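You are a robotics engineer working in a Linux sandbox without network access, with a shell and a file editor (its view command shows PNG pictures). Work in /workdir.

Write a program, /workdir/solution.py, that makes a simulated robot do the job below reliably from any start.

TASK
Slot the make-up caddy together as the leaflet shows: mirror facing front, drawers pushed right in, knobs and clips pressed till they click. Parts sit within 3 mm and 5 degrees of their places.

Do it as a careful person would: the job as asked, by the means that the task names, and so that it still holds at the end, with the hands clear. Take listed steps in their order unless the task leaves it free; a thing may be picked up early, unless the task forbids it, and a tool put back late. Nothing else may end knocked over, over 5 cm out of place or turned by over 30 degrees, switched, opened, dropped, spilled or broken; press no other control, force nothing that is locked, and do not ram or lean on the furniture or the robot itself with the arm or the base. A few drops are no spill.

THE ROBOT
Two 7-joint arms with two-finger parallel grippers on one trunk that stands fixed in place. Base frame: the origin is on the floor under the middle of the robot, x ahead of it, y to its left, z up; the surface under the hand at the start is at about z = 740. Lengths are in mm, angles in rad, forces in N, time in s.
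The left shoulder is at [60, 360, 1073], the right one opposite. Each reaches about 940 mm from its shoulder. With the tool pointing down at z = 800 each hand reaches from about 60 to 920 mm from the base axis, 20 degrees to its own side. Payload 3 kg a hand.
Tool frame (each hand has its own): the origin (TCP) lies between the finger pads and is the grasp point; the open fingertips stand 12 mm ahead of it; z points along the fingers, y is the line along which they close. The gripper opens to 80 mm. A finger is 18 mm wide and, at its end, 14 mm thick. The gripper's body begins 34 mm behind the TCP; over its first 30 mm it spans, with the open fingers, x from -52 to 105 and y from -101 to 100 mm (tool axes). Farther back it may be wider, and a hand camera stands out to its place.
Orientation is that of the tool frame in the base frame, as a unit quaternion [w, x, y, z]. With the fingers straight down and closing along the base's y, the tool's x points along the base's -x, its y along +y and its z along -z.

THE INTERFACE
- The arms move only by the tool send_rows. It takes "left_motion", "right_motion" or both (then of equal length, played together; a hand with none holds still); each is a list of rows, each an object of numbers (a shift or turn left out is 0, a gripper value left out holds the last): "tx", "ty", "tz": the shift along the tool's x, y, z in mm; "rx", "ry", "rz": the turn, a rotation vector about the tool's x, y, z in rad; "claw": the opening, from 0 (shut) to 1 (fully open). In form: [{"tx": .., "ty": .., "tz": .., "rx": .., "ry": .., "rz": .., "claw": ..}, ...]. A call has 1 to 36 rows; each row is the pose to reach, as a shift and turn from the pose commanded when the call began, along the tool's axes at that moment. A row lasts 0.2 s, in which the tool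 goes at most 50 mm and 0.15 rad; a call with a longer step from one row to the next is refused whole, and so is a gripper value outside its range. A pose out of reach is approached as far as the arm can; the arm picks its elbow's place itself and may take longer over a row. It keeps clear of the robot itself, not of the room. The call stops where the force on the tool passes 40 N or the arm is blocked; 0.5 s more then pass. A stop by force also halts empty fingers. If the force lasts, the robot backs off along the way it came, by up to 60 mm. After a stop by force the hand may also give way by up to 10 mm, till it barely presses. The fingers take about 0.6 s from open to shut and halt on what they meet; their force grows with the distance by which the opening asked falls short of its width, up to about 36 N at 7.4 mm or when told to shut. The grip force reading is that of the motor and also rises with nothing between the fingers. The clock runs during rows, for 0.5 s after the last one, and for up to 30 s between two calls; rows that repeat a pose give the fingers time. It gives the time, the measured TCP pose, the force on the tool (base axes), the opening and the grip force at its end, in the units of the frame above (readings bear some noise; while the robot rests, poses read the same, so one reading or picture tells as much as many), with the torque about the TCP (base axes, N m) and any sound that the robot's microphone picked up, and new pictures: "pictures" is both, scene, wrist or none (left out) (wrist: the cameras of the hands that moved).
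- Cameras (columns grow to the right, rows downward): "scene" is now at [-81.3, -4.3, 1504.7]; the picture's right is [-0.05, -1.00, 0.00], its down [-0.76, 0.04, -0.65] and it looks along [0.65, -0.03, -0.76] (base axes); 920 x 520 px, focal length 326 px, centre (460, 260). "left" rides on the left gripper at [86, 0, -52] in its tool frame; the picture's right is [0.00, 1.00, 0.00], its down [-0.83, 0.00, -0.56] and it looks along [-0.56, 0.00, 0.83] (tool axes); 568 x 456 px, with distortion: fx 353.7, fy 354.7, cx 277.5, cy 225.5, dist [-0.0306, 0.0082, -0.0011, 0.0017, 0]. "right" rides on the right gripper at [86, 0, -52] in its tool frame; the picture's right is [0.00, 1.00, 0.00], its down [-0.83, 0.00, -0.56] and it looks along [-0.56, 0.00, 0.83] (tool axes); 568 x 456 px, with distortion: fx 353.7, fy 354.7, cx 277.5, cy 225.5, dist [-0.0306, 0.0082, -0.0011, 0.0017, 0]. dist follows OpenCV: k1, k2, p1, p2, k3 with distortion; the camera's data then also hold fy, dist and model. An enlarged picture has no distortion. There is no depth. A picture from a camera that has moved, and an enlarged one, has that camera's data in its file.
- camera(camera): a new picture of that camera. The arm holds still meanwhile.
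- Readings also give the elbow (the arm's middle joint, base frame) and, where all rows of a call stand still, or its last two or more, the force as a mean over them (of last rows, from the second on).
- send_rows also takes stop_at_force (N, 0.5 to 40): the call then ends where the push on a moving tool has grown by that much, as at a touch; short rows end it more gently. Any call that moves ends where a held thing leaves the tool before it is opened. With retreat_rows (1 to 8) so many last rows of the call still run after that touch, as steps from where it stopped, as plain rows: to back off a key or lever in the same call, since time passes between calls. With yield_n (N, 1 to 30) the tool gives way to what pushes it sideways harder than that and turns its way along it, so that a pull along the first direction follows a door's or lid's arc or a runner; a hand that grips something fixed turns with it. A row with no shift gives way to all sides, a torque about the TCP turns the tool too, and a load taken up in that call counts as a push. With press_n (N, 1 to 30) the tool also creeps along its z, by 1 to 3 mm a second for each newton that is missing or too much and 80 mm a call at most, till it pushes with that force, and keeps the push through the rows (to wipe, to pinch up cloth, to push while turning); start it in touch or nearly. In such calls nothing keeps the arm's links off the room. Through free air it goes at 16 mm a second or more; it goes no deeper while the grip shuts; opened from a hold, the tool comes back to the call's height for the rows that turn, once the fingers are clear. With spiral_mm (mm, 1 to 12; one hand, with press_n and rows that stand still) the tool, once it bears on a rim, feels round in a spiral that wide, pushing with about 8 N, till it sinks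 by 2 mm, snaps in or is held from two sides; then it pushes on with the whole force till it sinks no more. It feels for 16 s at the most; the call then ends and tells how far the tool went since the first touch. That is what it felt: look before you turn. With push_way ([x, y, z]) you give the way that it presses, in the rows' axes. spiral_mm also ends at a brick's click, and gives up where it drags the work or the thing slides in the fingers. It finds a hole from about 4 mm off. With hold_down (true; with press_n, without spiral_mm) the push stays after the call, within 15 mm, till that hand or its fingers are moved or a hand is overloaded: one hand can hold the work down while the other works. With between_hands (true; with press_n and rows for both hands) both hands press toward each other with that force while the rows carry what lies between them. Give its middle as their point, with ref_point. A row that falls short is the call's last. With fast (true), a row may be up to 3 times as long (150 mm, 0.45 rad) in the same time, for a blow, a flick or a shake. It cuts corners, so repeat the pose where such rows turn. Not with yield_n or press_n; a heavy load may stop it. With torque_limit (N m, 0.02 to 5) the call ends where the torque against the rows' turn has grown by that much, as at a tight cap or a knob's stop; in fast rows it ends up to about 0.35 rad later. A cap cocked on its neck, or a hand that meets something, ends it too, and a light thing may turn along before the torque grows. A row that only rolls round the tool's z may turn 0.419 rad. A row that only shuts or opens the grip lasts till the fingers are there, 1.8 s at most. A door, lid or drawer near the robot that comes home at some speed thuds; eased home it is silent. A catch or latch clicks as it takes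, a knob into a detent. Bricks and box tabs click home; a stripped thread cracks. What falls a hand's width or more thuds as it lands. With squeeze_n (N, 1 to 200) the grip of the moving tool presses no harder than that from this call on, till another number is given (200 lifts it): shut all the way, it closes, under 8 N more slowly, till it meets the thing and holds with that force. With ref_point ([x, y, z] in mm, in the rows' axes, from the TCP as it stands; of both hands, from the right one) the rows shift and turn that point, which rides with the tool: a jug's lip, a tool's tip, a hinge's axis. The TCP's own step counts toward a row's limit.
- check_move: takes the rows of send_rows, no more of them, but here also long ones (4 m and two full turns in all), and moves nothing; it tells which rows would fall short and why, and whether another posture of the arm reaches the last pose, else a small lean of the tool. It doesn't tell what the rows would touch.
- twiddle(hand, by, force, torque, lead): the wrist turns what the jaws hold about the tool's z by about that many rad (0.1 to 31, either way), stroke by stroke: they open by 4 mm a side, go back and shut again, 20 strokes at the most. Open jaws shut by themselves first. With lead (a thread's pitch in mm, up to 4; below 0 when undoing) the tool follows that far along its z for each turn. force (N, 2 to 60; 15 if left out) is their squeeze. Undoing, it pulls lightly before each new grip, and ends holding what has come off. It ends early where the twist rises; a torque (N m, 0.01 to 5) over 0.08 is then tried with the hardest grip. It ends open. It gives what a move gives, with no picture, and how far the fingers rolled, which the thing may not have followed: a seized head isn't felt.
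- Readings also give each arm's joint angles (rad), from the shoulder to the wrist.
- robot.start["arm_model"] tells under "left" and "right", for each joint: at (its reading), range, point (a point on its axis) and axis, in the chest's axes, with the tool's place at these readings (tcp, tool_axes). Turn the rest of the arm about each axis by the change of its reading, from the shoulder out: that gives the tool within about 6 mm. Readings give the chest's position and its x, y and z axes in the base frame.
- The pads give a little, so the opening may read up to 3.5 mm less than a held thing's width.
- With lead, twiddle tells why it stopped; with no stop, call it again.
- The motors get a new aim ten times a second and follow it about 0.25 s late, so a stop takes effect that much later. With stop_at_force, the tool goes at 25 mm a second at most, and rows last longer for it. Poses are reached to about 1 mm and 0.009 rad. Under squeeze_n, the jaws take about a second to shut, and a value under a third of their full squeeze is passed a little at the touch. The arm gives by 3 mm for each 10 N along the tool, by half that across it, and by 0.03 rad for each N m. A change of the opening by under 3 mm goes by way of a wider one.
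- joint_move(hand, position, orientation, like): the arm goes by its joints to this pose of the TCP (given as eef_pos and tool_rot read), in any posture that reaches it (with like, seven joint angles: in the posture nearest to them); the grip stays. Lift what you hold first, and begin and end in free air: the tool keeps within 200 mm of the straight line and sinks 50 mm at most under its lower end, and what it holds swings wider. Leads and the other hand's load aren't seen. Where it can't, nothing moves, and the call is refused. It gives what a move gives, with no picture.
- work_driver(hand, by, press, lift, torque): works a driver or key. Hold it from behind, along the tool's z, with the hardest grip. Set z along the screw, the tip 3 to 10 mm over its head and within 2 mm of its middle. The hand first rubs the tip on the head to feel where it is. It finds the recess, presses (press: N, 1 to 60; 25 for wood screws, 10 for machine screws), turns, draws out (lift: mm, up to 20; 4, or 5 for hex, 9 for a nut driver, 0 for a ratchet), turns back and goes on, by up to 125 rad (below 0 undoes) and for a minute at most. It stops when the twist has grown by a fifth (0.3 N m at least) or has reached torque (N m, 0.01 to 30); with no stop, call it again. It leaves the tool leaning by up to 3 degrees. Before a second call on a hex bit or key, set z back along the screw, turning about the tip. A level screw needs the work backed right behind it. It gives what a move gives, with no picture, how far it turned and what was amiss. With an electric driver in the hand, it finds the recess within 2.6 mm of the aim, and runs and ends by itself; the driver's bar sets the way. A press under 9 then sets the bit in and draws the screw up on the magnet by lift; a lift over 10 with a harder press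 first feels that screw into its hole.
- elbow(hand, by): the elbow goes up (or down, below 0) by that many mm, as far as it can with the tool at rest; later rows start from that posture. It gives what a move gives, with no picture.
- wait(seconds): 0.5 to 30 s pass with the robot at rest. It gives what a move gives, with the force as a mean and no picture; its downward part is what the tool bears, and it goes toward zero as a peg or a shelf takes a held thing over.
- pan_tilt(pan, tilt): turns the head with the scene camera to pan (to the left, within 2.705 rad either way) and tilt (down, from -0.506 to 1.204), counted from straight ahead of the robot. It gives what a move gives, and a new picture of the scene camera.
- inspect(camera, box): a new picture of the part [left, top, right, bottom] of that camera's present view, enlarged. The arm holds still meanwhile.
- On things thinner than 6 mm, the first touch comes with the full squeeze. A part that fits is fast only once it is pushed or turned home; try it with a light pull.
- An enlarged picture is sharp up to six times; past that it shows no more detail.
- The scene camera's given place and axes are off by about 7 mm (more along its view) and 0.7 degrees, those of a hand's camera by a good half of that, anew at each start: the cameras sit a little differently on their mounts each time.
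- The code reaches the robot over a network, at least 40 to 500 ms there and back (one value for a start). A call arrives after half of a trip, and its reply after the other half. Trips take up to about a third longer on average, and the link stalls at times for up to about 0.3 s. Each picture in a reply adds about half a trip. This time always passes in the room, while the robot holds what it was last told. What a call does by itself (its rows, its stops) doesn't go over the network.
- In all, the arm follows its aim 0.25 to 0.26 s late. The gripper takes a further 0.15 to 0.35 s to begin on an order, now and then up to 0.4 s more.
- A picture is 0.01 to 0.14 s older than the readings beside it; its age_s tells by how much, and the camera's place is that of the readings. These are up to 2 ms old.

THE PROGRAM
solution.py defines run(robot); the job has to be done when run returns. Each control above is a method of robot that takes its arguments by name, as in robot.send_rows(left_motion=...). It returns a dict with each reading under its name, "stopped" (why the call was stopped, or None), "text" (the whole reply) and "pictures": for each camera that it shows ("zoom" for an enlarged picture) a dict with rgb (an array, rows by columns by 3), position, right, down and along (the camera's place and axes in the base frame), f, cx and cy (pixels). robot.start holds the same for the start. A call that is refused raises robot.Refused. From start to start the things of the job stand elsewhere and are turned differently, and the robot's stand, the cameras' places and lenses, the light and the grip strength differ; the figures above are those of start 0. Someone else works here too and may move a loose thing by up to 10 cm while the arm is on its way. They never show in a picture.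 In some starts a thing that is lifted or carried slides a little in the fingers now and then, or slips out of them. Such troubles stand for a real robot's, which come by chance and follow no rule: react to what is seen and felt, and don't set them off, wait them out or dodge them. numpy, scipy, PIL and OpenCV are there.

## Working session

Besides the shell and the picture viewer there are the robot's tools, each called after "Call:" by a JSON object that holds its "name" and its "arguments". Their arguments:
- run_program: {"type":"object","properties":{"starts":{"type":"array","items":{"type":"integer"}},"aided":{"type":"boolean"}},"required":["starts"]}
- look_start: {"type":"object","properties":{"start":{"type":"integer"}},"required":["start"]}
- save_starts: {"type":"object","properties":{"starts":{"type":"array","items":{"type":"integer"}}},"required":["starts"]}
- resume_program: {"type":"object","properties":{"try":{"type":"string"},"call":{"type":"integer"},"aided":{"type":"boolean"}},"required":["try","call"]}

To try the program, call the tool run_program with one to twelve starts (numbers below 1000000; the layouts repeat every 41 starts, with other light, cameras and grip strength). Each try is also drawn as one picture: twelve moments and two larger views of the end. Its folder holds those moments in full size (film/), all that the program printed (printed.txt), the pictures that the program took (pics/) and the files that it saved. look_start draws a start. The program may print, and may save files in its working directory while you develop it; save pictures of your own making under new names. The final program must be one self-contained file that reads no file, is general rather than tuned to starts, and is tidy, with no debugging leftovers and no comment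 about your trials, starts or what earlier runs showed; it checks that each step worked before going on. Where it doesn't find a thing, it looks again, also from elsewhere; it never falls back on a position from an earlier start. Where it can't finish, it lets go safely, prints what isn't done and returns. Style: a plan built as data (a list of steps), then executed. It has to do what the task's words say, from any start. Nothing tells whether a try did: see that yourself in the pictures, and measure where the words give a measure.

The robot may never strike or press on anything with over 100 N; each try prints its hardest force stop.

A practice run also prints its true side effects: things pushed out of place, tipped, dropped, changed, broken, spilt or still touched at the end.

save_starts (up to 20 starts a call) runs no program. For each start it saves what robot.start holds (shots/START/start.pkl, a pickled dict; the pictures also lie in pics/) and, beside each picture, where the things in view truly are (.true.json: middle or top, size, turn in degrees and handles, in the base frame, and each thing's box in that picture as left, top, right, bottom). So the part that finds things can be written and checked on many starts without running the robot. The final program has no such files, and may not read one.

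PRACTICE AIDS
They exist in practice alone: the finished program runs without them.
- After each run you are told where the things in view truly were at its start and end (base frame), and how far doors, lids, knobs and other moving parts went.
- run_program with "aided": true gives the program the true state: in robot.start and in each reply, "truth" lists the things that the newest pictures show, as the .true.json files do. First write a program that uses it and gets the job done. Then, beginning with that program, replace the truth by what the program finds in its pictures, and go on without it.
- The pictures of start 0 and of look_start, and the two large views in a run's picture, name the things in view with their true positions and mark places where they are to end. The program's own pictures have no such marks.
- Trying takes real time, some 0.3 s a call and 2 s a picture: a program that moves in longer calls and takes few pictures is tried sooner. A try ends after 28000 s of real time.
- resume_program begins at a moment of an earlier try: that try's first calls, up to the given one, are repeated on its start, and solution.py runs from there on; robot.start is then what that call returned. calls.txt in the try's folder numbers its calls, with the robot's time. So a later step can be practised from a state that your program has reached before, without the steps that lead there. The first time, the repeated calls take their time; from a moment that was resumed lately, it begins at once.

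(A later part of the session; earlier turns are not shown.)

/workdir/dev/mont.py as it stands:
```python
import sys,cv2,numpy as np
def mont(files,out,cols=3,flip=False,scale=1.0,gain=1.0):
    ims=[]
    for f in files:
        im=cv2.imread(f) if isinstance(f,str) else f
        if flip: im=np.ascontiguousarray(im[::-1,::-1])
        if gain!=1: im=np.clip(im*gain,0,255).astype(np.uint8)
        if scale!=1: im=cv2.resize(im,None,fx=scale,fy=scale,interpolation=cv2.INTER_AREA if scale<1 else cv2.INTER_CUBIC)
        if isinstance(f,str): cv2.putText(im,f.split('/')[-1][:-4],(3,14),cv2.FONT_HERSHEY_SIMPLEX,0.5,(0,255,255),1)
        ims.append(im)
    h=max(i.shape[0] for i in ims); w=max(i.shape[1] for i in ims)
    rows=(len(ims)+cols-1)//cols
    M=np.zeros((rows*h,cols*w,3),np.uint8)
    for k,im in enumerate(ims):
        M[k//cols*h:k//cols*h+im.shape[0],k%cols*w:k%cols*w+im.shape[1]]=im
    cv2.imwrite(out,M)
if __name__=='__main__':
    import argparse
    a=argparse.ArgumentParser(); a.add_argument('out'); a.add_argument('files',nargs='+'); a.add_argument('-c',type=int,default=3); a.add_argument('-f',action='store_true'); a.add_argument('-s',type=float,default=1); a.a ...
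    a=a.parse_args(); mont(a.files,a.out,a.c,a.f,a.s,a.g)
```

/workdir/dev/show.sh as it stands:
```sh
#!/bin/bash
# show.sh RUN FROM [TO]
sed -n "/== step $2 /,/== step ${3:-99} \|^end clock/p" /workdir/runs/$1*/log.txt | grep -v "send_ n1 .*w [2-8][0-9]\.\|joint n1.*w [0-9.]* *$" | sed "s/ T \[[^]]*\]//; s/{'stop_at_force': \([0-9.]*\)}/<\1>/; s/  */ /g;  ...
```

```bash
cd /workdir; for s in 3 5 7 9 4 10; do echo "--- $s"; grep -h "in hand\|== step\|LOST\|TROUBLE" runs/022_start$s/log.txt | sed 's/sight: mates off \[[^]]*\]//; s/ calls.*//; s/  */ /g' | awk '/== step/{printf "\n%s :", $0; next} {printf "%s", $0}' | cut -c1-230 | tail -n +6; echo; done
```

```text
--- 3
== step 4 left post wall : in hand [ 0.42 -0.26 0.48 -0.03 0.21 -0.1 ] in hand [ 0.16 -0.3 0.36 -0.02 0.16 -0.18]
== step 5 clear round the caddy :
== step 6 right side wall : in hand [ 0.46 0.1 -0.11 -0.07 -0.28 -0.31]TROUBLE the right side wall slipped out of the fingersLOST right side wall step 6 at [598.04 -93.08 765.44 0.39 0.19 90.19] call 140
== step 7 left side wall : in hand [ 0.24 0.21 0.49 -0.1 -0.11 -0.31] in hand [ 0.46 0.18 0.36 -0.07 -0.15 -0.35]
== step 8 back board : in hand [ 0.69 0.33 0.36 -0.35 -0.11 -0.14] in hand [ 0.09 0.13 0.1 -0.41 0.02 -0.22]
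== step 9 right pocket front : in hand [ 0.68 -0.03 0.63 -0.06 -0.03 -0.26] in hand [ 0.51 -0.09 0.7 -0.05 0.02 -0.29]
== step 10 left pocket front : in hand [-0.62 0.16 0.74 0. -0.11 -0.4 ] in hand [-0.73 -0.06 0.61 0.27 -0.09 -0.31]
== step 11 right divider :TROUBLE the left hand met something on its way
== step 11 right divider : in hand [ 0.29 -0.26 0.34 -0.05 0.19 -0.14] in hand [ 0.37 -0.23 0.31 -0.15 0.26 -0.3 ]
== step 12 left divider : in hand [ 0.2 0.01 0.97 -0.16 -0.04 -0.01] in hand [ 0.25 -0.1 0.68 -0.18 0.04 -0.27]
== step 13 shelf : in hand [ 0.75 -0.13 -0.73 -0.12 0.11 0.24]
== step 14 window board : in hand [-0.23 -0.23 -0.55 -0.08 0.06 0.22] in hand [-0.35 -0.04 -0.63 -0.16 0.24 0.02]
== step 15 lower drawer : in hand [-0.33 -0.09 -0.52 0.18 -0.05 0.02] in hand [-0.22 -0.03 -0.99 0.17 -0.15 -0.03]
== step 16 upper drawer : in hand [ 0.45 -0.05 -0.75 0.31 -0.23 -0.18] in hand [ 0.41 -0.11 -0.81 0.4 -0.19 -0.18]
== step 17 lower knob : in hand [-0.13 -0.11 0.01 -0.03 -0.51 0.04] in hand [-0.05 -0.08 -0.33 -0.05 -0.82 0.05]
== step 18 upper knob : in hand [ 6.31 0.39 -4.71 -0.12 6.66 -0.11] in hand [ 6.17 0.37 -4.33 -0.11 3.39 -0.08] in hand [ 6.81 0.35 -4.24 -0.08 7.82 0.01] in hand [ 6.51 0.36 -4.06 -0.09 11.16 -0.01]TROUBLE the upper knob does not
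== step 18 upper knob : in hand [ 6.83 0.54 -3.42 -0.13 9.9 -0.02] in hand [ 7.3 0.55 -8.77 -0.16 9.88 -0.12] in hand [ 9.43 0.41 -9.06 -0.15 9.81 -0.13] in hand [ 8.54 0.29 -6.67 -0.14 8.61 -0.15]TROUBLE the upper knob does not g
== step 18 upper knob : in hand [ 8.88 0.21 -7.3 -0.25 10.05 -0.51] in hand [ 3.53 0.19 -3.14 -0.21 4.44 -0.44] in hand [ 3.39 0.11 -1.9 -0.18 3.75 -0.43] in hand [ 9.05 0.2 -6.61 -0.19 -0.81 -0.43]TROUBLE the upper knob does not 
== step 18 upper knob : in hand [ 9.27 0.29 -6.62 -0.19 -1.37 -0.43] in hand [ 9.79 0.18 -5.98 -0.15 -4.21 -0.34] in hand [ 9.57 0.13 -6.68 -0.14 -2.4 -0.31] in hand [10.22 0. -5.59 -0.13 -6.49 -0.44]TROUBLE the upper knob does no

--- 5
== step 4 left post wall : in hand [ 0.15 -0.19 -0.42 0.02 0.04 -0.12] in hand [ 0.21 -0.16 -0.44 -0.03 0.14 -0.14]
== step 5 clear round the caddy :
== step 6 right side wall : in hand [-0.63 0.39 -0.11 -0.17 0.06 -0.26] in hand [-0.91 0.25 -0.01 -0.16 0.02 -0.22]
== step 7 left side wall : in hand [ 0.69 -0.01 0.53 0.11 -0.14 -0.07] in hand [ 0.47 0.02 0.6 0.12 -0.17 -0.15]
== step 8 back board : in hand [ 0.03 0.18 -0.75 -0.18 -0.02 -0.09] in hand [-0.5 0.24 -0.51 0.33 -0.02 -0.12]
== step 9 right pocket front : in hand [ 1.06 -0. -0.35 -0.29 -0.08 -0.17] in hand [ 0.88 -0.12 -0.75 -0.57 0.16 -0.24]
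== step 10 left pocket front : in hand [ 0.31 -0.16 0.86 -0.03 -0.16 -0.02] in hand [-0.06 -0.18 0.93 0.11 -0.2 -0.14]
== step 11 right divider :TROUBLE the right divider slipped out of the fingersLOST right divider step 11 at [631.32 -23.27 958.49 0.24 -0.37 67.9 ] call 261
== step 12 left divider : in hand [-0.21 0.14 -0.36 -0.28 0.02 0.04] in hand [-0.31 0.22 -0.13 -0.32 0.2 -0.27]
== step 13 shelf : in hand [ 0.29 0.17 0.39 0.11 0.22 -0.01]
== step 14 window board :TROUBLE the window board slipped out of the fingersLOST window board step 14 at [ 606.62 -176.11 980.86 3.72 12.22 -31.89] call 374
== step 15 lower drawer : in hand [ 0.45 -0.13 -1.09 0.32 -0.15 0.03] in hand [ 0.62 -0.08 -1.25 0.45 -0.12 -0.04]
== step 16 upper drawer : in hand [ 1.45 -0.05 -0.62 0.04 -0.19 0.11] in hand [ 1.36 -0.15 -0.93 0.04 -0.32 0.1 ]
== step 17 lower knob : in hand [-0.34 -0.05 0.44 -0.14 2.38 0.11] in hand [-0.32 -0.1 0.33 -0.38 2.92 0.29]
== step 18 upper knob : in hand [-0.88 0.04 0.34 -0.02 3.54 0.01] in hand [-1.42 -0.01 0.76 -0.03 3.77 0.02] in hand [-3.56 -0.11 3.77 0.08 0.31 -0.03] in hand [-3.46 -0.17 3.85 0.13 2.16 -0.05]TROUBLE the upper knob does not go i
== step 18 upper knob :TROUBLE the upper knob is not seen in the hand
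== step 18 upper knob : in hand [-12.05 -0.19 -1.25 0.07 -3.35 0.01] in hand [-11.66 -0.09 -1.21 -0.06 -3.8 0.05] in hand [-5.61 0.01 5.59 -0.06 -0.87 0. ]TROUBLE the upper knob is not seen in the hand
== step 18 upper knob : in hand [-11.9 0.08 -3.42 -0.17 -10.36 0.02] in hand [-12.12 0.26 -3.45 -0.33 -9.65 0.03]TROUBLE the upper knob is not seen in the hand

--- 7
== step 4 left post wall : in hand [ 0.05 -0.04 -0.12 0.04 -0.11 -0.16] in hand [-0.15 -0.14 -0.06 0.07 -0.02 -0.29]
== step 5 clear round the caddy :
== step 6 right side wall : in hand [ 0.53 0.29 -0.25 0.09 -0.04 -0.16] in hand [ 0.24 0.4 0.17 -0.03 -0.19 -0.22]
== step 7 left side wall : in hand [ 0.39 0.05 -0.66 0.04 -0.22 -0.38] in hand [ 0.37 0.24 -0.69 -0.07 -0.37 -0.36]
== step 8 back board : in hand [-0.45 0.06 0.38 -0.46 0.21 -0.28] in hand [-0.24 0.03 0.42 0.18 0.11 -0.07]
== step 9 right pocket front : in hand [ 0.16 0.09 0.23 -0.11 0.03 -0.15] in hand [-0.13 0.09 0.3 -0.5 -0.05 -0.28]
== step 10 left pocket front : in hand [ 0.46 -0.09 -0.52 -0.08 -0.08 -0.12] in hand [ 0.02 -0.08 -0.09 0.15 -0.1 -0.08]
== step 11 right divider : in hand [ 0.15 0.28 -0.3 0.02 0.08 -0.17] in hand [ 0.19 0.32 -0.51 -0.07 0.2 -0.31]
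== step 12 left divider : in hand [-0.49 0.05 1.04 -0.11 -0. -0.14] in hand [-0.08 0.11 0.99 -0.21 0.17 -0.55]
== step 13 shelf : in hand [ 0.58 -0.09 0.34 0.3 -0.15 -0.06]
== step 14 window board : in hand [ 0.73 -0.43 -0.68 0.33 0.06 -0.01] in hand [ 0.58 -0.27 -0.66 0.22 0.22 -0.04]
== step 15 lower drawer : in hand [ 0.51 -0.36 -0.58 0.83 -0.4 -0.12] in hand [ 0.51 -0.31 -0.73 0.77 -0.51 -0.18]
== step 16 upper drawer : in hand [ 0.09 -0.19 -0.08 0.43 -0.55 0.03] in hand [-0.04 -0.19 -0.08 0.45 -0.57 -0. ]
== step 17 lower knob : in hand [-0.64 -0.24 0.59 -0.08 1.78 0.09] in hand [-1.21 -0.34 0.9 -0.27 2.46 0.26] in hand [-3.19 -0.35 -2.05 -0.32 3.63 0.32] in hand [-3.02 -0.35 -2.06 -0.41 4.62 0.41]TROUBLE the lower knob does not go
== step 17 lower knob : in hand [-2.96 -0.47 -2.49 -0.45 1.05 0.44] in hand [-2.6 -0.46 -2.88 -0.44 -0.9 0.43] in hand [-3. -0.43 -2.52 -0.39 0.77 0.4 ] in hand [-3.05 -0.46 -3.6 -0.47 1.71 0.45]TROUBLE the lower knob does not go 
== step 17 lower knob : in hand [-4.5 -0.47 -5.06 -0.49 2.81 0.48] in hand [-4.93 -0.54 -4.63 -0.45 2.97 0.47] in hand [-4.18 -0.4 -4.28 -0.32 5.18 0.35] in hand [-4.89 -0.32 -4.34 -0.19 4.73 0.25]TROUBLE the lower knob does not g
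== step 17 lower knob : in hand [-4.8 -0.25 -4.45 -0.11 3.31 0.16] in hand [-4.45 -0.33 -4.78 0.08 3.22 0.04] in hand [-3.53 -0.34 -5.25 0.03 3.59 0.08] in hand [-6.79 -0.32 -6.25 -0.01 6.35 0.11]TROUBLE the lower knob does not go

--- 9
== step 3 turn the base to the hands :
== step 4 left post wall : in hand [0.26 0.19 0.12 0.03 0.18 0.08] in hand [0.38 0.2 0.31 0.01 0.26 0.07]
== step 5 clear round the caddy :
== step 6 right side wall : in hand [-0.16 0.15 0.16 -0. 0.11 0.07] in hand [-0.35 0.2 0.3 -0.15 -0.13 -0.05]
== step 7 left side wall : in hand [ 0.45 0.06 -0.65 -0.05 0.06 -0.09] in hand [ 0.26 0.09 -0.46 -0.14 0.02 -0.2 ]
== step 8 back board : in hand [-0.35 -0.21 0.6 -0.14 -0.04 0.06] in hand [-0.4 -0.32 0.95 -0.29 -0.04 0.12]
== step 9 right pocket front : in hand [-0.72 0.35 -0.48 0.36 0.35 -0.43] in hand [-0.95 0.33 -0.04 0.51 0.27 -0.22]
== step 10 left pocket front : in hand [ 0.04 0.01 -0.03 0.41 -0.3 0.04] in hand [-0.4 0.07 0.52 0.64 -0.26 0.01]
== step 11 right divider : in hand [ 1.25 0.16 -0.69 -0.09 -0.11 0.19] in hand [ 0.97 0.19 -0.21 -0.05 0.19 0.05]
== step 12 left divider : in hand [ 0.68 0.35 0.79 -0.03 -0.13 0. ] in hand [ 0.62 0.45 0.96 -0.07 0.17 -0.23]
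== step 13 shelf : in hand [-0.64 -0.04 0.89 0.07 -0.08 0.05]
== step 14 window board : in hand [-0.2 0.15 -0.49 -0.22 -0.1 0.19] in hand [-0.01 0.2 -0.31 -0.18 -0.24 0.11]
== step 15 lower drawer : in hand [ 1.37 0.03 0.79 0.24 -0.03 0.26] in hand [ 1.46 0.14 0.64 0.21 -0.2 0.17]
== step 16 upper drawer : in hand [-0.15 0.16 0.08 -0.39 0.04 -0.06] in hand [-0.22 0.15 0.12 -0.43 -0.03 -0.01]
== step 17 lower knob : in hand [-0.51 0.07 0.48 -0.3 1.31 0.21] in hand [-0.98 0.08 0.6 -0.64 2.12 0.5 ] in hand [-6.04 -0.05 -6.27 -0.53 3.36 0.45] in hand [-5.38 0.01 -6.73 -0.57 2.79 0.47]TROUBLE the lower knob does not go in
== step 17 lower knob : in hand [-5.37 0.15 -7.13 -0.53 1.76 0.4 ] in hand [-4.63 0.13 -7.08 -0.44 2.33 0.34] in hand [-5.59 0. -6.69 -0.48 2.75 0.39] in hand [-4.95 -0.05 -6.96 -0.45 2.06 0.37]TROUBLE the lower knob does not go i
== step 17 lower knob : in hand [-4.82 -0.04 -7.27 -0.49 0.76 0.39] in hand [-4.54 0.04 -7.21 -0.31 1.12 0.24] in hand [-5.08 0.06 -6.88 -0.22 2.19 0.17] in hand [-5.36 0.05 -6.97 -0.18 2.49 0.14]TROUBLE the lower knob does not go
== step 17 lower knob : in hand [-5.34 0.18 -7.04 -0.22 0.88 0.14] in hand [-4.44 0.22 -7.49 -0.16 0.7 0.08] in hand [-4.68 0.23 -7.14 -0.13 2.29 0.06] in hand [-5. 0.24 -7.08 -0.13 3.01 0.04]TROUBLE the lower knob does not go in

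--- 4
== step 4 left post wall : in hand [ 0.29 -0.24 0.04 -0.03 -0.17 -0.31] in hand [ 0.06 -0.39 0.42 0.01 -0.06 -0.16]
== step 5 clear round the caddy :
== step 6 right side wall : in hand [ 0.85 0.11 -0.51 0.11 0.09 -0.04] in hand [ 0.33 0.32 -0.14 -0.14 -0.03 -0.07]
== step 7 left side wall : in hand [ 0.21 0.12 0.09 -0.03 0.14 -0.08] in hand [ 0.34 0.15 0.5 -0.04 0.03 -0.29]
== step 8 back board : in hand [ 0.89 0.17 -0.05 0.13 -0.1 -0.08] in hand [ 0.48 -0.14 0.35 -0.55 -0. -0.12]
== step 9 right pocket front : in hand [ 1.4 0.08 1.16 -0.14 -2.02 -0.13] in hand [ 1.3 0. 1. -0.53 -1.83 -0.35]
== step 10 left pocket front : in hand [ 1.12 -0.17 -0.26 0.06 -0.13 0.05] in hand [ 0.96 -0.16 -0.12 0.16 -0.13 -0.13]
== step 11 right divider : in hand [ 0.14 -0.23 0.21 0.08 0.12 0.2 ] in hand [ 0.07 -0.08 -0.04 0.05 0.41 0.04]
== step 12 left divider : in hand [-0.48 -0.1 -0.41 -0.11 -0.1 0.03] in hand [-0.26 -0.15 -0.05 -0.21 0.13 -0.15]
== step 13 shelf :TROUBLE the shelf slipped out of the fingersLOST shelf step 13 at [ 726.12 -389.32 912.33 0.19 -0.32 -90.01] call 332
== step 14 window board : in hand [-0.52 -0.1 -0.45 -0.02 0.07 0.19] in hand [-0.73 -0.08 -0.4 -0.05 0.12 0.08]
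== step 15 lower drawer : in hand [ 0.1 -0.18 0.9 0.56 -0.27 -0.16] in hand [ 0.05 -0.11 0.48 0.31 -0.1 -0.17]
== step 16 upper drawer : in hand [ 1.36 0.27 -0.51 -0.27 -0.07 -0.24] in hand [ 1.28 0.36 -1.01 -0.35 -0.28 -0.26]TROUBLE the upper drawer does not sit right
== step 16 upper drawer :TROUBLE the upper drawer does not sit right
== step 16 upper drawer :TROUBLE the upper drawer does not sit right
== step 16 upper drawer :TROUBLE the upper drawer does not sit right

--- 10
== step 4 left post wall : in hand [ 0.32 0.08 0.18 -0.01 0.06 -0.05] in hand [ 0.26 0. 0.44 0.02 0.14 -0.17]
== step 5 clear round the caddy :
== step 6 right side wall :TROUBLE the right side wall slipped out of the fingersLOST right side wall step 6 at [576.59 196.04 960.51 -0.11 0.16 0.03] call 191
```

```bash
cd /workdir; ls runs/022_start1 | grep -v "^f[0-9]\|^state"; python dev/mont.py pics/a.png runs/022_start5/lost11_*.jpg -c 3 -s .6;  python dev/mont.py pics/b.png runs/022_start5/lost14_*.jpg -c 3 -s .6
```

```text
calls.txt
film
film.png
log.txt
pics
printed.txt
solution.py
```

View /workdir/pics/a.png

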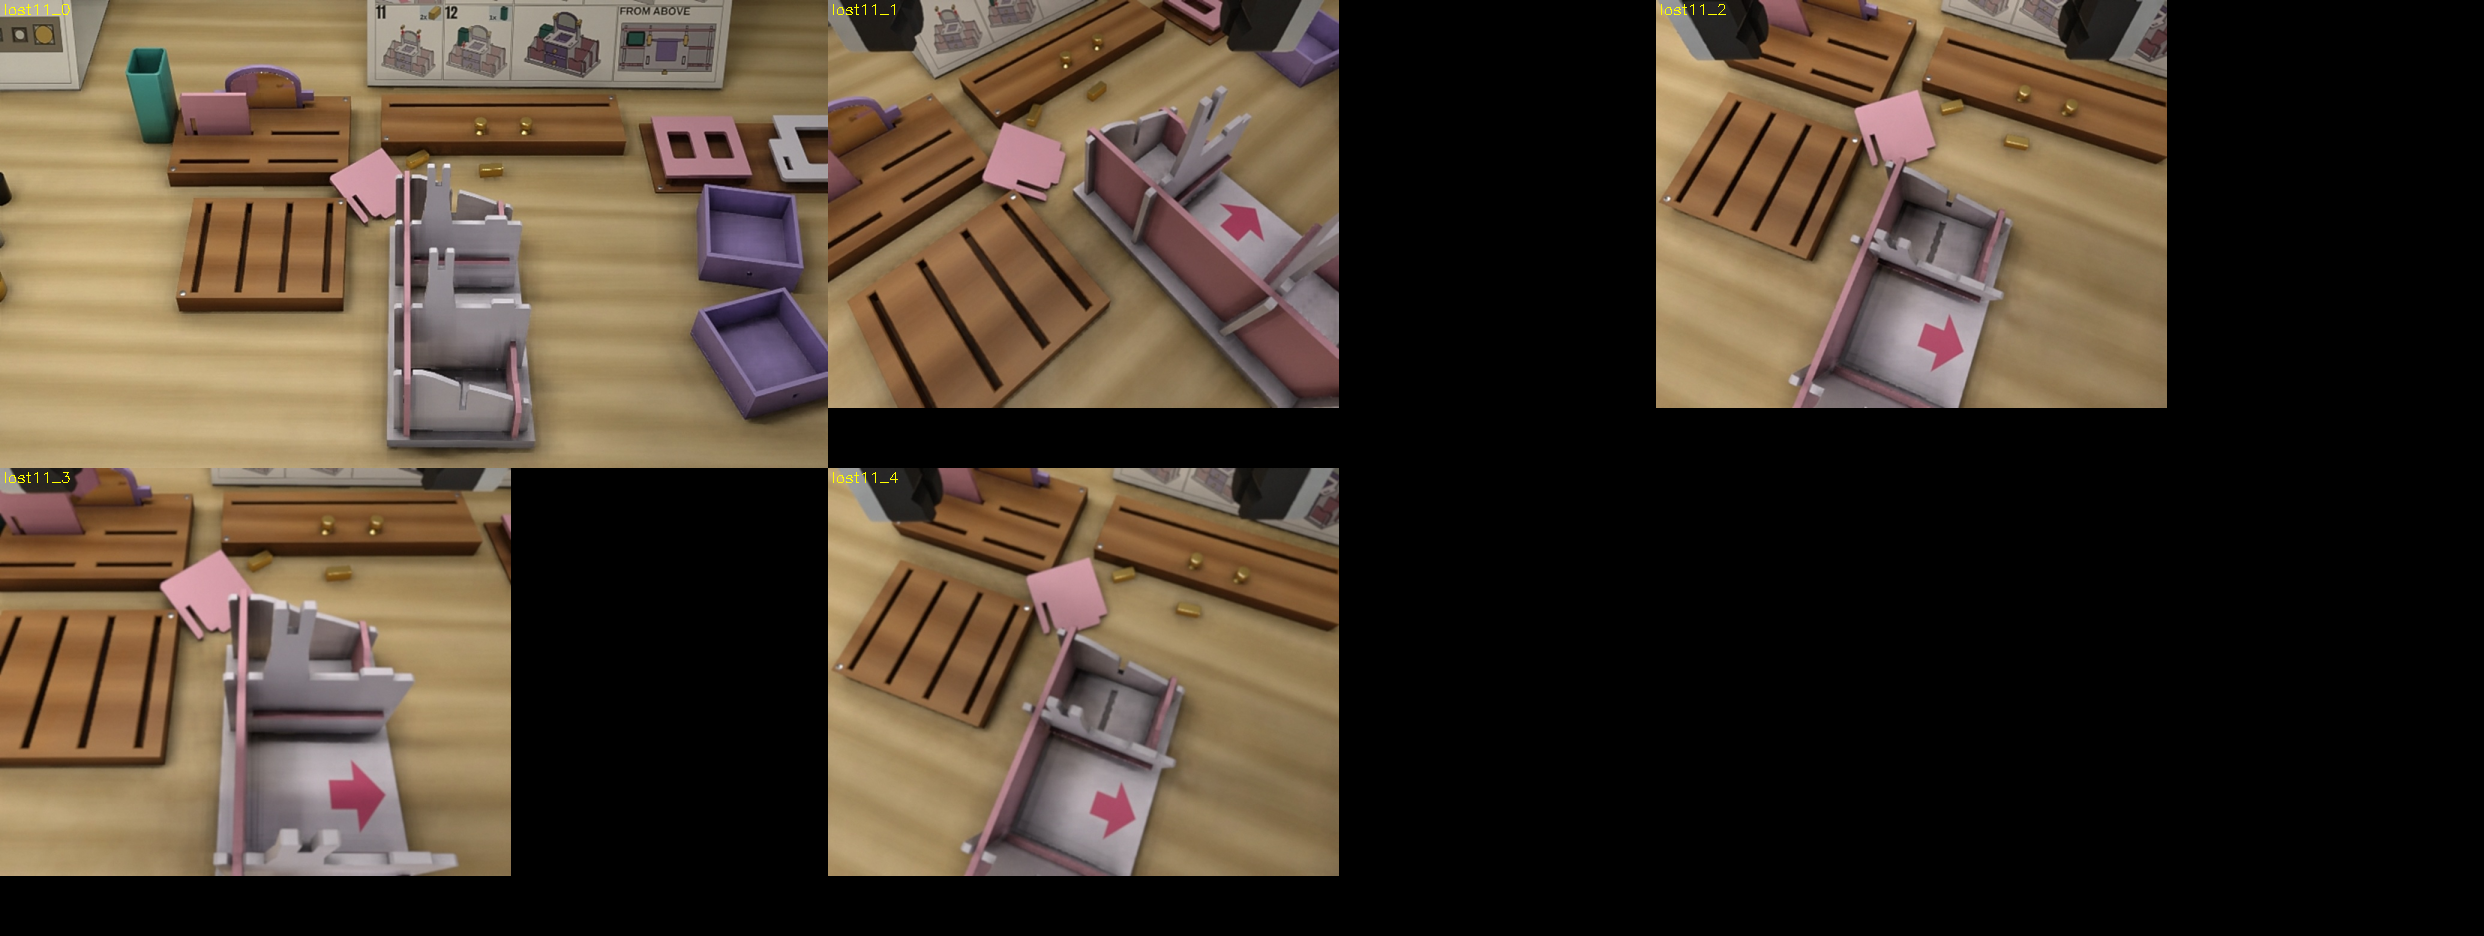

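```bash
cd /workdir; for s in 6 1 11; do echo "--- $s"; W=150 dev/show.sh 022_start$s/ 20 22 2>/dev/null | grep -v "grasp\|track base"; sed -n "/== step 20 /,/== step 22 /p" runs/022_start$s/log.txt | grep "stop_at\|sight\|PLACED\|== step\|snap\|track .* clip" | sed "s/ T \[[^]]*\]//; s/{'stop_at_force': \([0-9.]*\)}/<\1>/; s/  */ /g; s/send_ //" | cut -c1-150; done
```

```text
--- 6
== step 20 right clip calls 600 clock 1192 real 1376
#607 1209.6 r n7 [ 0. 0. 22.] <8> -> [ 688. -189.5 755.3] F [0.3 0. 0.5] w 36.9 
#609 1213.3 r n9 [ -1.8 -0.2 -27.9] <12> -> [ 687.9 -189.1 782.7] F [-0.6 -0.5 -0.1] w 24.4 
 f158 0.4s track right clip [ 0.98 -0.03 -1.17 -0.06 -3.03 0.09] sup 0.75
 sight: mates off [0.21 1.02 0.05] in hand [ 1.58 -0.04 -1.56 -0.05 -3.41 0.1 ]
#615 1227.5 r n10 [-1.2 -0.5 36. ] <6> -> [533.9 -32.2 932.3] F [0.1 0.4 0.6] w 24.4 
 f160 0.1s track right clip [ 0.56 0.09 -0.06 0.09 0.33 -0.02] sup 0.86
 sight: mates off [ 0.11 0.82 -0.12] in hand [ 1.89 0.19 -1.41 0.03 -3.1 0.1 ]
#620 1237.1 r n13 [-1.2 -0. 22. ] <20> -> [535.1 -31.9 918.2] F [ 0.6 -1.1 12.7] w 24.4 
#621 1238.7 r n5 [-0.2 -0. 4. ] <8> -> [535.6 -31.3 918. ] F [-0.8 -3.1 19.1] w 24.4 
#622 1240.6 r n6 [-0.3 0. 4. ] <8> -> [536.1 -31.6 918.5] F [-0.6 -0.5 2.2] w 24.4 STOP stopped in row 6 (right hand): force stopped in row 6 (right h
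#623 1242.5 r n5 [-0.3 0. 4. ] <8> -> [536.8 -31.4 918.5] F [-1.4 -0.9 2.8] w 24.4 STOP stopped in row 5 (right hand): force stopped in row 5 (right h
 f162 0.2s track right clip [ 0.05 0.34 -0.2 0.07 -0.81 -0.05] sup 0.86
 sight: mates off [ 0.88 0.77 -0.22] in hand [ 1.87 0.6 -1.48 0.11 -4.04 0.04]
#632 1259.5 r n13 [-1.4 -0.1 22.1] <20> -> [536.6 -30.7 918.2] F [-0.7 -2.6 14.2] w 24.4 
#633 1261.4 r n6 [-0.3 -0. 4. ] <8> -> [537.2 -30.6 918.6] F [-1. -1.1 3.3] w 24.4 STOP stopped in row 6 (right hand): force stopped in row 6 (right h
#634 1263.2 r n5 [-0.3 0. 4. ] <8> -> [538. -30.2 918.7] F [-0.9 -1.1 1.8] w 24.4 STOP stopped in row 5 (right hand): force stopped in row 5 (right ha
#635 1265.0 r n6 [-0.3 0. 4. ] <8> -> [539. -30.4 918.4] F [-2.9 -1.6 7.6] w 24.4 
 f164 0.0s track right clip [-0.44 0.02 0.37 0.04 0.34 0. ] sup 0.81
 sight: mates off [ 0.63 0.67 -0.28] in hand [ 1.28 0.71 -0.99 0.15 -3.72 0.05]
#643 1279.3 r n12 [-1.4 -0.1 22. ] <20> -> [536.5 -30.4 918.2] F [ 0.3 -2. 12.2] w 24.4 
#644 1281.1 r n5 [-0.3 -0. 4. ] <8> -> [536.8 -30. 918.6] F [-0.4 -0.9 3.1] w 24.4 STOP stopped in row 5 (right hand): force stopped in row 5 (right h
#645 1282.7 r n5 [-0.3 -0. 4. ] <8> -> [536.8 -30.2 918.3] F [-0.7 -2. 9.4] w 24.4 
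#646 1284.7 r n6 [-0.3 -0. 4. ] <8> -> [537.2 -30.5 918.7] F [-0.6 -1.5 3.4] w 24.4 STOP stopped in row 6 (right hand): force stopped in row 6 (right 
#648 1288.8 r n9 [ 2.2 0.1 -33.9] <6> -> [536.5 -31.6 967.1] F [ 0.1 -0.1 -0.6] w 24.4 
#649 1290.9 l n7 [ -0.1 0.2 -29.9] <8> -> [ 678.2 89.4 1056.2] F [-0.3 0. -0.1] w 79.8 
#650 1292.9 r n7 [ 0.7 0.5 -29.1] <8> -> [535.3 -30.8 996.2] F [ 0.3 -0.5 -0.6] w 24.4 
== step 20 right clip calls 654 clock 1304 real 1535
 f167 1.1s track right clip [-1.12 -0.17 0.43 0.07 1.08 0.05] sup 0.66
 sight: mates off [0.73 0.83 0.11] in hand [ 0.8 0.51 -0.8 0.21 -3.15 0.14]
#661 1326.5 r n9 [-0.8 -0.9 34.4] <6> -> [535.7 -31.5 933.2] F [0. 0.3 0.2] w 24.4 
 f169 0.0s track right clip [-0.56 0.05 0.37 0.16 0.43 -0.04] sup 0.83
 sight: mates off [ 0.38 0.53 -0.34] in hand [ 0.88 0.57 -0.84 0.39 -3. 0.11]
#669 1340.6 r n13 [-1.2 -0.2 22. ] <20> -> [537.2 -30.2 918.1] F [-1.1 -2.4 12.4] w 24.4 
#670 1342.3 r n5 [-0.2 -0. 4. ] <8> -> [537.3 -30.5 918.4] F [-0.7 -0.4 2.9] w 24.4 STOP stopped in row 5 (right hand): force stopped in row 5 (right 
#671 1344.2 r n6 [-0.2 -0. 4. ] <8> -> [538.2 -30.4 918.3] F [-1.2 -1.2 7.7] w 24.4 
#672 1346.1 r n6 [-0.2 -0. 4. ] <8> -> [538. -30.3 918.6] F [-0.1 -0.5 3.4] w 24.4 STOP stopped in row 6 (right hand): force stopped in row 6 (right h
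 f171 0.1s track right clip [-0.5 0.09 0.4 0.12 0.52 -0.03] sup 0.88
 sight: mates off [ 0.25 0.52 -0.3 ] in hand [ 1.02 0.69 -0.86 0.51 -2.7 0.1 ]
#681 1358.1 r n12 [-1. -0.2 22. ] <20> -> [536.4 -29.7 918.2] F [-0.7 -2.5 14.8] w 24.4 
#682 1359.9 r n5 [-0.2 -0. 4. ] <8> -> [537.5 -29.5 918.6] F [-1.7 -1.5 2.6] w 24.4 STOP stopped in row 5 (right hand): force stopped in row 5 (right 
#683 1362.1 r n6 [-0.2 -0. 4. ] <8> -> [537.8 -29.5 918.6] F [-0.5 -1.1 2.2] w 24.4 STOP stopped in row 6 (right hand): force stopped in row 6 (right 
#684 1363.7 r n5 [-0.2 -0. 4. ] <8> -> [538.5 -29.5 918.2] F [-1.4 -1.1 8.6] w 24.4 
 f173 0.0s track right clip [-0.23 0.02 0.07 -0. -0.03 0.06] sup 0.83
 sight: mates off [ 0.71 0.58 -0.16] in hand [ 1.22 0.75 -1.02 0.5 -3.08 0.19]
#691 1377.0 r n13 [-1.2 -0.2 22. ] <20> -> [537.5 -29.5 918.1] F [-1.5 -3.4 12.9] w 24.4 
#692 1378.6 r n5 [-0.2 -0. 4. ] <8> -> [537.9 -29.1 918. ] F [-1.7 -3.9 18.4] w 24.4 
#693 1380.4 r n5 [-0.3 -0. 4. ] <8> -> [538.6 -28.9 918.7] F [-1.4 -1. 4.1] w 24.4 STOP stopped in row 5 (right hand): force stopped in row 5 (right h
#694 1382.1 r n5 [-0.3 -0. 4. ] <8> -> [539.5 -28.9 918.1] F [-1.3 -1.6 8.9] w 24.4 
#696 1386.4 r n9 [ 1.8 0.3 -33.9] <6> -> [537. -30.5 967.4] F [ 0.7 0.3 -0.8] w 24.4 
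#697 1388.7 l n8 [ 0.1 0.3 -30. ] <8> -> [ 678. 89.9 1055.7] F [-0.2 -0.1 -0.6] w 79.8 
#698 1390.7 r n7 [ 0.2 0.4 -29.7] <8> -> [536. -30.7 996.3] F [ 0.3 -0.3 0.2] w 24.4 
== step 20 right clip calls 702 clock 1402 real 1680
 f176 0.0s track right clip [-0.09 -0.19 -0.34 0.07 -1.28 0.05] sup 0.79
 sight: mates off [0.7 0.76 0.04] in hand [ 1.85 0.54 -1.7 0.57 -4.46 0.27]
#709 1418.8 r n9 [-0.7 -0.5 35. ] <6> -> [536.1 -30.3 932.7] F [ 0.3 0. -0.2] w 24.4 
 f178 0.0s track right clip [-0.85 0.07 0.86 -0.01 0.71 -0.01] sup 0.85
 sight: mates off [ 0.74 0.72 -0.08] in hand [ 1.18 0.65 -1.03 0.55 -3.61 0.28]
#715 1426.8 r n13 [-1.4 -0.2 22. ] <20> -> [537.9 -29.1 918.1] F [-1.8 -2.2 12. ] w 24.4 
#716 1428.5 r n6 [-0.3 -0. 4. ] <8> -> [538.3 -29.3 918.5] F [-0.7 -1.2 3.7] w 24.4 STOP stopped in row 5 (right hand): force stopped in row 5 (right 
#717 1430.3 r n6 [-0.3 -0. 4. ] <8> -> [537.8 -29.3 918. ] F [-0.6 -1.9 9.1] w 24.4 
#718 1432.3 r n6 [-0.3 -0. 4. ] <8> -> [538.6 -28.9 918.4] F [-1.3 -1.2 4.2] w 24.4 STOP stopped in row 6 (right hand): force stopped in row 6 (right 
 f180 0.0s track right clip [-0.47 0.02 0.41 0.08 1.13 0.08] sup 0.83
 sight: mates off [ 0.47 0.53 -0.22] in hand [ 0.8 0.73 -0.73 0.63 -2.4 0.39]
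#726 1443.0 r n12 [-0.9 -0.2 22. ] <20> -> [537.3 -29.1 918.3] F [-0.6 -2.4 12.2] w 24.4 
#727 1444.7 r n5 [-0.2 -0. 4. ] <8> -> [537.5 -28.7 918.2] F [-0.9 -3.5 17.2] w 24.4 
#728 1446.5 r n6 [-0.2 -0. 4. ] <8> -> [538.2 -29. 918.5] F [-0.4 -1.5 3.8] w 24.4 STOP stopped in row 6 (right hand): force stopped in row 6 (right h
#729 1448.3 r n6 [-0.2 -0. 4. ] <8> -> [539.2 -28.9 918.1] F [-1.2 -1.7 9.8] w 24.4 
 f182 0.1s track right clip [ 0. -0.01 0.01 0.06 -0.73 -0.08] sup 0.91
 sight: mates off [ 0.66 0.49 -0.15] in hand [ 0.89 0.78 -0.79 0.68 -3.31 0.32]
#736 1458.5 r n12 [-1.3 -0.3 22. ] <20> -> [539.2 -29.3 927. ] F [-0.1 1.2 2.4] w 24.4 STOP stopped in row 10 (right hand): force stopped in row 10 (r
#737 1460.8 r n9 [-1. -0.1 15.1] <20> -> [539.1 -29.1 926.9] F [-0.4 0.8 3.9] w 24.4 STOP stopped in row 8 (right hand): force stopped in row 8 (right
#739 1464.5 r n9 [ 2. 0.4 -33.9] <6> -> [536.2 -29.1 966.8] F [ 0.7 -0.5 0.2] w 24.4 
#740 1466.5 l n7 [ -0.2 0.2 -30. ] <8> -> [ 678.5 90.7 1055.4] F [-0.6 0.3 0.8] w 79.8 
#741 1468.6 r n7 [ -0.7 -0.4 -28.9] <8> -> [534.3 -27.9 995.1] F [-0.1 0.7 -0.1] w 24.4 
== step 20 right clip calls 745 clock 1479 real 1794
 f185 0.6s track right clip [-0.07 -0.08 -0.38 0.1 -1.53 0.03] sup 0.74
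 sight: mates off [-0.25 0.62 0.02] in hand [ 1.1 0.75 -1.36 0.79 -4.98 0.37]
#752 1502.9 r n9 [-1.9 -0.9 35.3] <6> -> [536.3 -29.3 932. ] F [ 0.2 -0.3 0.5] w 24.4 
 f187 0.2s track right clip [-0.91 0.03 1.17 0.33 4.03 0.04] sup 0.82
 sight: mates off [-0.29 0.54 -0.04] in hand [-0.05 0.86 -0.12 1.19 -0.39 0.36]
#757 1514.9 r n12 [-0.1 -0.5 22. ] <20> -> [537.6 -28.8 918.5] F [-2. -2.8 11.5] w 24.4 heard=snap
 f189 0.8s track right clip [-0.34 -0.52 -0.44 0.53 0.23 -0.94] sup 0.73
 PLACED right clip [-0.43 0.85 -0.13 0.73 0.17 -0.86] [0.88 1.14]
== step 21 left clip calls 765 clock 1523 real 1861
#773 1547.6 r n7 [ 0. 0. 22.] <8> -> [410.2 280.3 754.3] F [0.8 0.7 1.6] w 37.0 
#775 1549.7 r n9 [ -8. 0. -26.8] <12> -> [408.9 279.8 755.7] F [ 0. 0.2 -0.6] w 25.0 STOP stopped in row 2 (right hand): the held thing left the tool 
#780 1557.4 l n8 [ -0.2 -0. -30.2] <8> -> [ 339.8 389.6 1169.1] F [-1. 1. -0.3] w 79.8 stops so far=1, the hardest at 40 N
#781 1559.6 r n8 [ 0.5 0.2 -30.2] <8> -> [416.3 252.3 852.2] F [-0.8 -0.2 -0.9] w 37.1 stops so far=1, the hardest at 40 N
== step 21 left clip calls 785 clock 1567 real 1884
#793 1584.1 r n7 [ 0. -0. 22.] <8> -> [409.2 280. 753.3] F [ 0.2 -0.3 0.6] w 37.2 stops so far=1, the hardest at 40 N
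#795 1587.8 r n8 [ -0.7 0.1 -28. ] <12> -> [409.8 279.9 782. ] F [ 0.1 -0.2 -0.6] w 24.8 stops so far=1, the hardest at 40 N
 f194 0.5s track left clip [-0.07 -0.21 -0.53 0.11 1.73 -0.03] sup 0.72
 sight: mates off [-0.44 1.17 -0.03] in hand [ 0.15 -0.27 -0.97 0.12 1.7 -0.05]
#803 1609.3 r n9 [-0. -0.7 34.9] <6> -> [440. -30.6 934.3] F [-0.2 0.2 0.1] w 24.8 stops so far=1, the hardest at 40 N
 f196 0.1s track left clip [ 0.26 0.07 -0.27 -0.31 2.33 -0.06] sup 0.82
 sight: mates off [-0.87 1.24 -0.13] in hand [ 0.08 -0.23 -1.37 -0.24 4.29 -0.12]
#808 1620.3 r n12 [ 1.6 0.1 21.9] <20> -> [441.1 -30.4 917.6] F [ 0.1 -1.2 13.1] w 24.8 heard=snap stops so far=1, the hardest at 40 N
 f198 0.4s track left clip [ 0.08 -0.32 -0.1 -0.81 -0.9 0.54] sup 0.71
 PLACED left clip [ 0.52 0.62 -0.16 -0.94 -1.33 0.59] [0.83 1.73]
== step 22 cup calls 816 clock 1628 real 1955
--- 1
== step 20 right clip calls 575 clock 1050 real 1261
#582 1065.8 r n7 [-0. -0. 22.] <8> -> [ 747.5 -162.7 754.2] F [ 0.7 0.4 -0.3] w 37.5 
#584 1069.1 r n8 [ -1.6 -0.3 -28. ] <12> -> [ 747.1 -161.8 782.6] F [-0.3 0.1 -0.1] w 24.4 
 f156 0.3s track right clip [ 0.37 0.15 -0.98 -0.21 6.12 0.16] sup 0.82
 sight: mates off [ 0.04 -0.14 -0.32] in hand [ 0.78 0.29 -0.73 -0.27 6.66 0.21]
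#590 1083.3 r n12 [ 0.5 -0.1 35.5] <6> -> [536.6 -30.6 934.3] F [0.4 0.7 0.4] w 24.4 
 f158 0.2s track right clip [-0.58 -0. -0.08 -0.07 -1.4 -0.06] sup 0.77
 sight: mates off [ 0.1 -0.17 -0.32] in hand [ 0.62 0.28 -0.53 -0.37 4.86 0.11]
#597 1095.9 r n12 [ 1.9 0.1 21.9] <20> -> [538.3 -30.3 918.5] F [ 0.4 -2.4 10.2] w 24.4 heard=snap
 f160 0.1s track right clip [-1.06 -0.38 -0.48 0.26 0.68 -0.12] sup 0.80
 PLACED right clip [ 0.48 -0.22 -0.92 0.38 0.17 -0.09] [1.07 0.43]
== step 21 left clip calls 605 clock 1104 real 1327
#611 1117.5 r n7 [ 0. -0. 22.] <8> -> [732.1 -19.1 754.7] F [-0.1 0.5 0.3] w 37.0 
#613 1120.9 r n8 [ -0.8 0.3 -28. ] <12> -> [732.2 -19.5 782.3] F [-0.4 -0.5 -0.5] w 24.6 
 f163 1.2s track left clip [-0.2 0.29 -0.48 0.05 -1.3 0.17] sup 0.75
 sight: mates off [0.71 0.23 0.44] in hand [ 0.02 0.57 -0.62 -0. -1.59 0.19]
#622 1147.5 r n9 [-0.5 0. 34.4] <6> -> [441. -27.9 934.3] F [-0.1 -0.2 0.8] w 24.6 
 f165 0.3s track left clip [ 0.26 -0.02 -0.21 0.09 -0.62 0.26] sup 0.78
 sight: mates off [1.09 0.37 1.09] in hand [-0.21 0.79 -0.82 0.09 -2.47 0.48]
#627 1158.5 r n12 [-0.9 -0. 22. ] <20> -> [442.8 -27.5 918.3] F [ 0. -2.4 13.6] w 24.6 heard=snap
 f167 0.0s track left clip [-0.44 -0.5 0.4 0. 0.39 0.04] sup 0.80
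 PLACED left clip [ 1.77 0.06 0.95 -0.06 -0.13 0.11] [2. 0.19]
== step 22 cup calls 635 clock 1166 real 1404
--- 11
== step 20 right clip calls 612 clock 1143 real 1301
#619 1159.0 l n7 [-0. 0. 22.] <8> -> [669.3 63.3 754.3] F [-0.3 1.9 1.7] w 36.5 
#621 1162.3 l n8 [ -6.7 -0.2 -27.2] <12> -> [669.8 63.7 781.6] F [-0.9 0.4 -0.2] w 24.7 
 f160 0.3s track right clip [ 2.17 -0.09 -0.94 -0.04 -2.49 -0.01] sup 0.77
 sight: mates off [ 0.73 -0.19 -0.29] in hand [ 1.78 -0.12 -1.25 -0.1 -1.87 -0.05]
#629 1182.8 l n9 [ 6. 0.6 34.2] <6> -> [539. -30.3 935.3] F [-0.3 0.2 0.4] w 24.7 
 f162 0.0s track right clip [-0.15 0.11 0.36 -0.22 2.9 -0.07] sup 0.80
 sight: mates off [ 0.54 -0.21 -0.43] in hand [ 1.02 -0.06 -0.94 -0.35 1.36 -0.13]
#635 1192.6 l n12 [ 6.2 0.1 21.1] <20> -> [537.8 -29.8 918.3] F [-1.3 -1. 8.6] w 24.7 heard=snap
 f164 0.3s track right clip [-0.29 -0.03 -0.22 -0.09 -0.73 -0.73] sup 0.77
 PLACED right clip [ 0.37 -0.17 -0.53 -0.13 -0.61 -0.67] [0.63 0.92]
== step 21 left clip calls 643 clock 1200 real 1371
#650 1217.5 r n7 [ 0. -0. 22.] <8> -> [ 675.4 -153.5 755.1] F [0.8 0.3 1.8] w 36.7 
#652 1221.0 r n9 [ 14.2 0.1 -24.1] <12> -> [ 676.6 -153. 783.5] F [ 0.6 0.2 -0.6] w 24.8 
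 f167 0.6s track left clip [-0.65 -0.01 -0.64 0.23 1.76 0.01] sup 0.77
 sight: mates off [ 0.84 -0.47 0.12] in hand [-1.22 -0.03 -0.8 0.26 2.3 0.02]
#660 1242.5 r n10 [-15.8 1.1 30.3] <6> -> [441.6 -28.7 933.7] F [-0.5 0. -0.4] w 24.8 
 f169 0.0s track left clip [-0.28 -0.04 0.04 0.15 1.08 -0.04] sup 0.82
 sight: mates off [ 0.85 -0.26 0.12] in hand [-1.95 -0.05 -0.56 0.37 3.49 -0.02]
#668 1254.0 r n13 [-9.6 -0.1 19.8] <20> -> [441.4 -30.1 919. ] F [ 0.1 -2.8 12.4] w 24.8 heard=snap
 f171 0.8s track left clip [ 0.14 0.4 0.42 -0.06 0.19 0.11] sup 0.78
 PLACED left clip [ 0.65 -0.73 0.74 -0.06 0.19 0.28] [1.23 0.34]
== step 22 cup calls 676 clock 1262 real 1440
```

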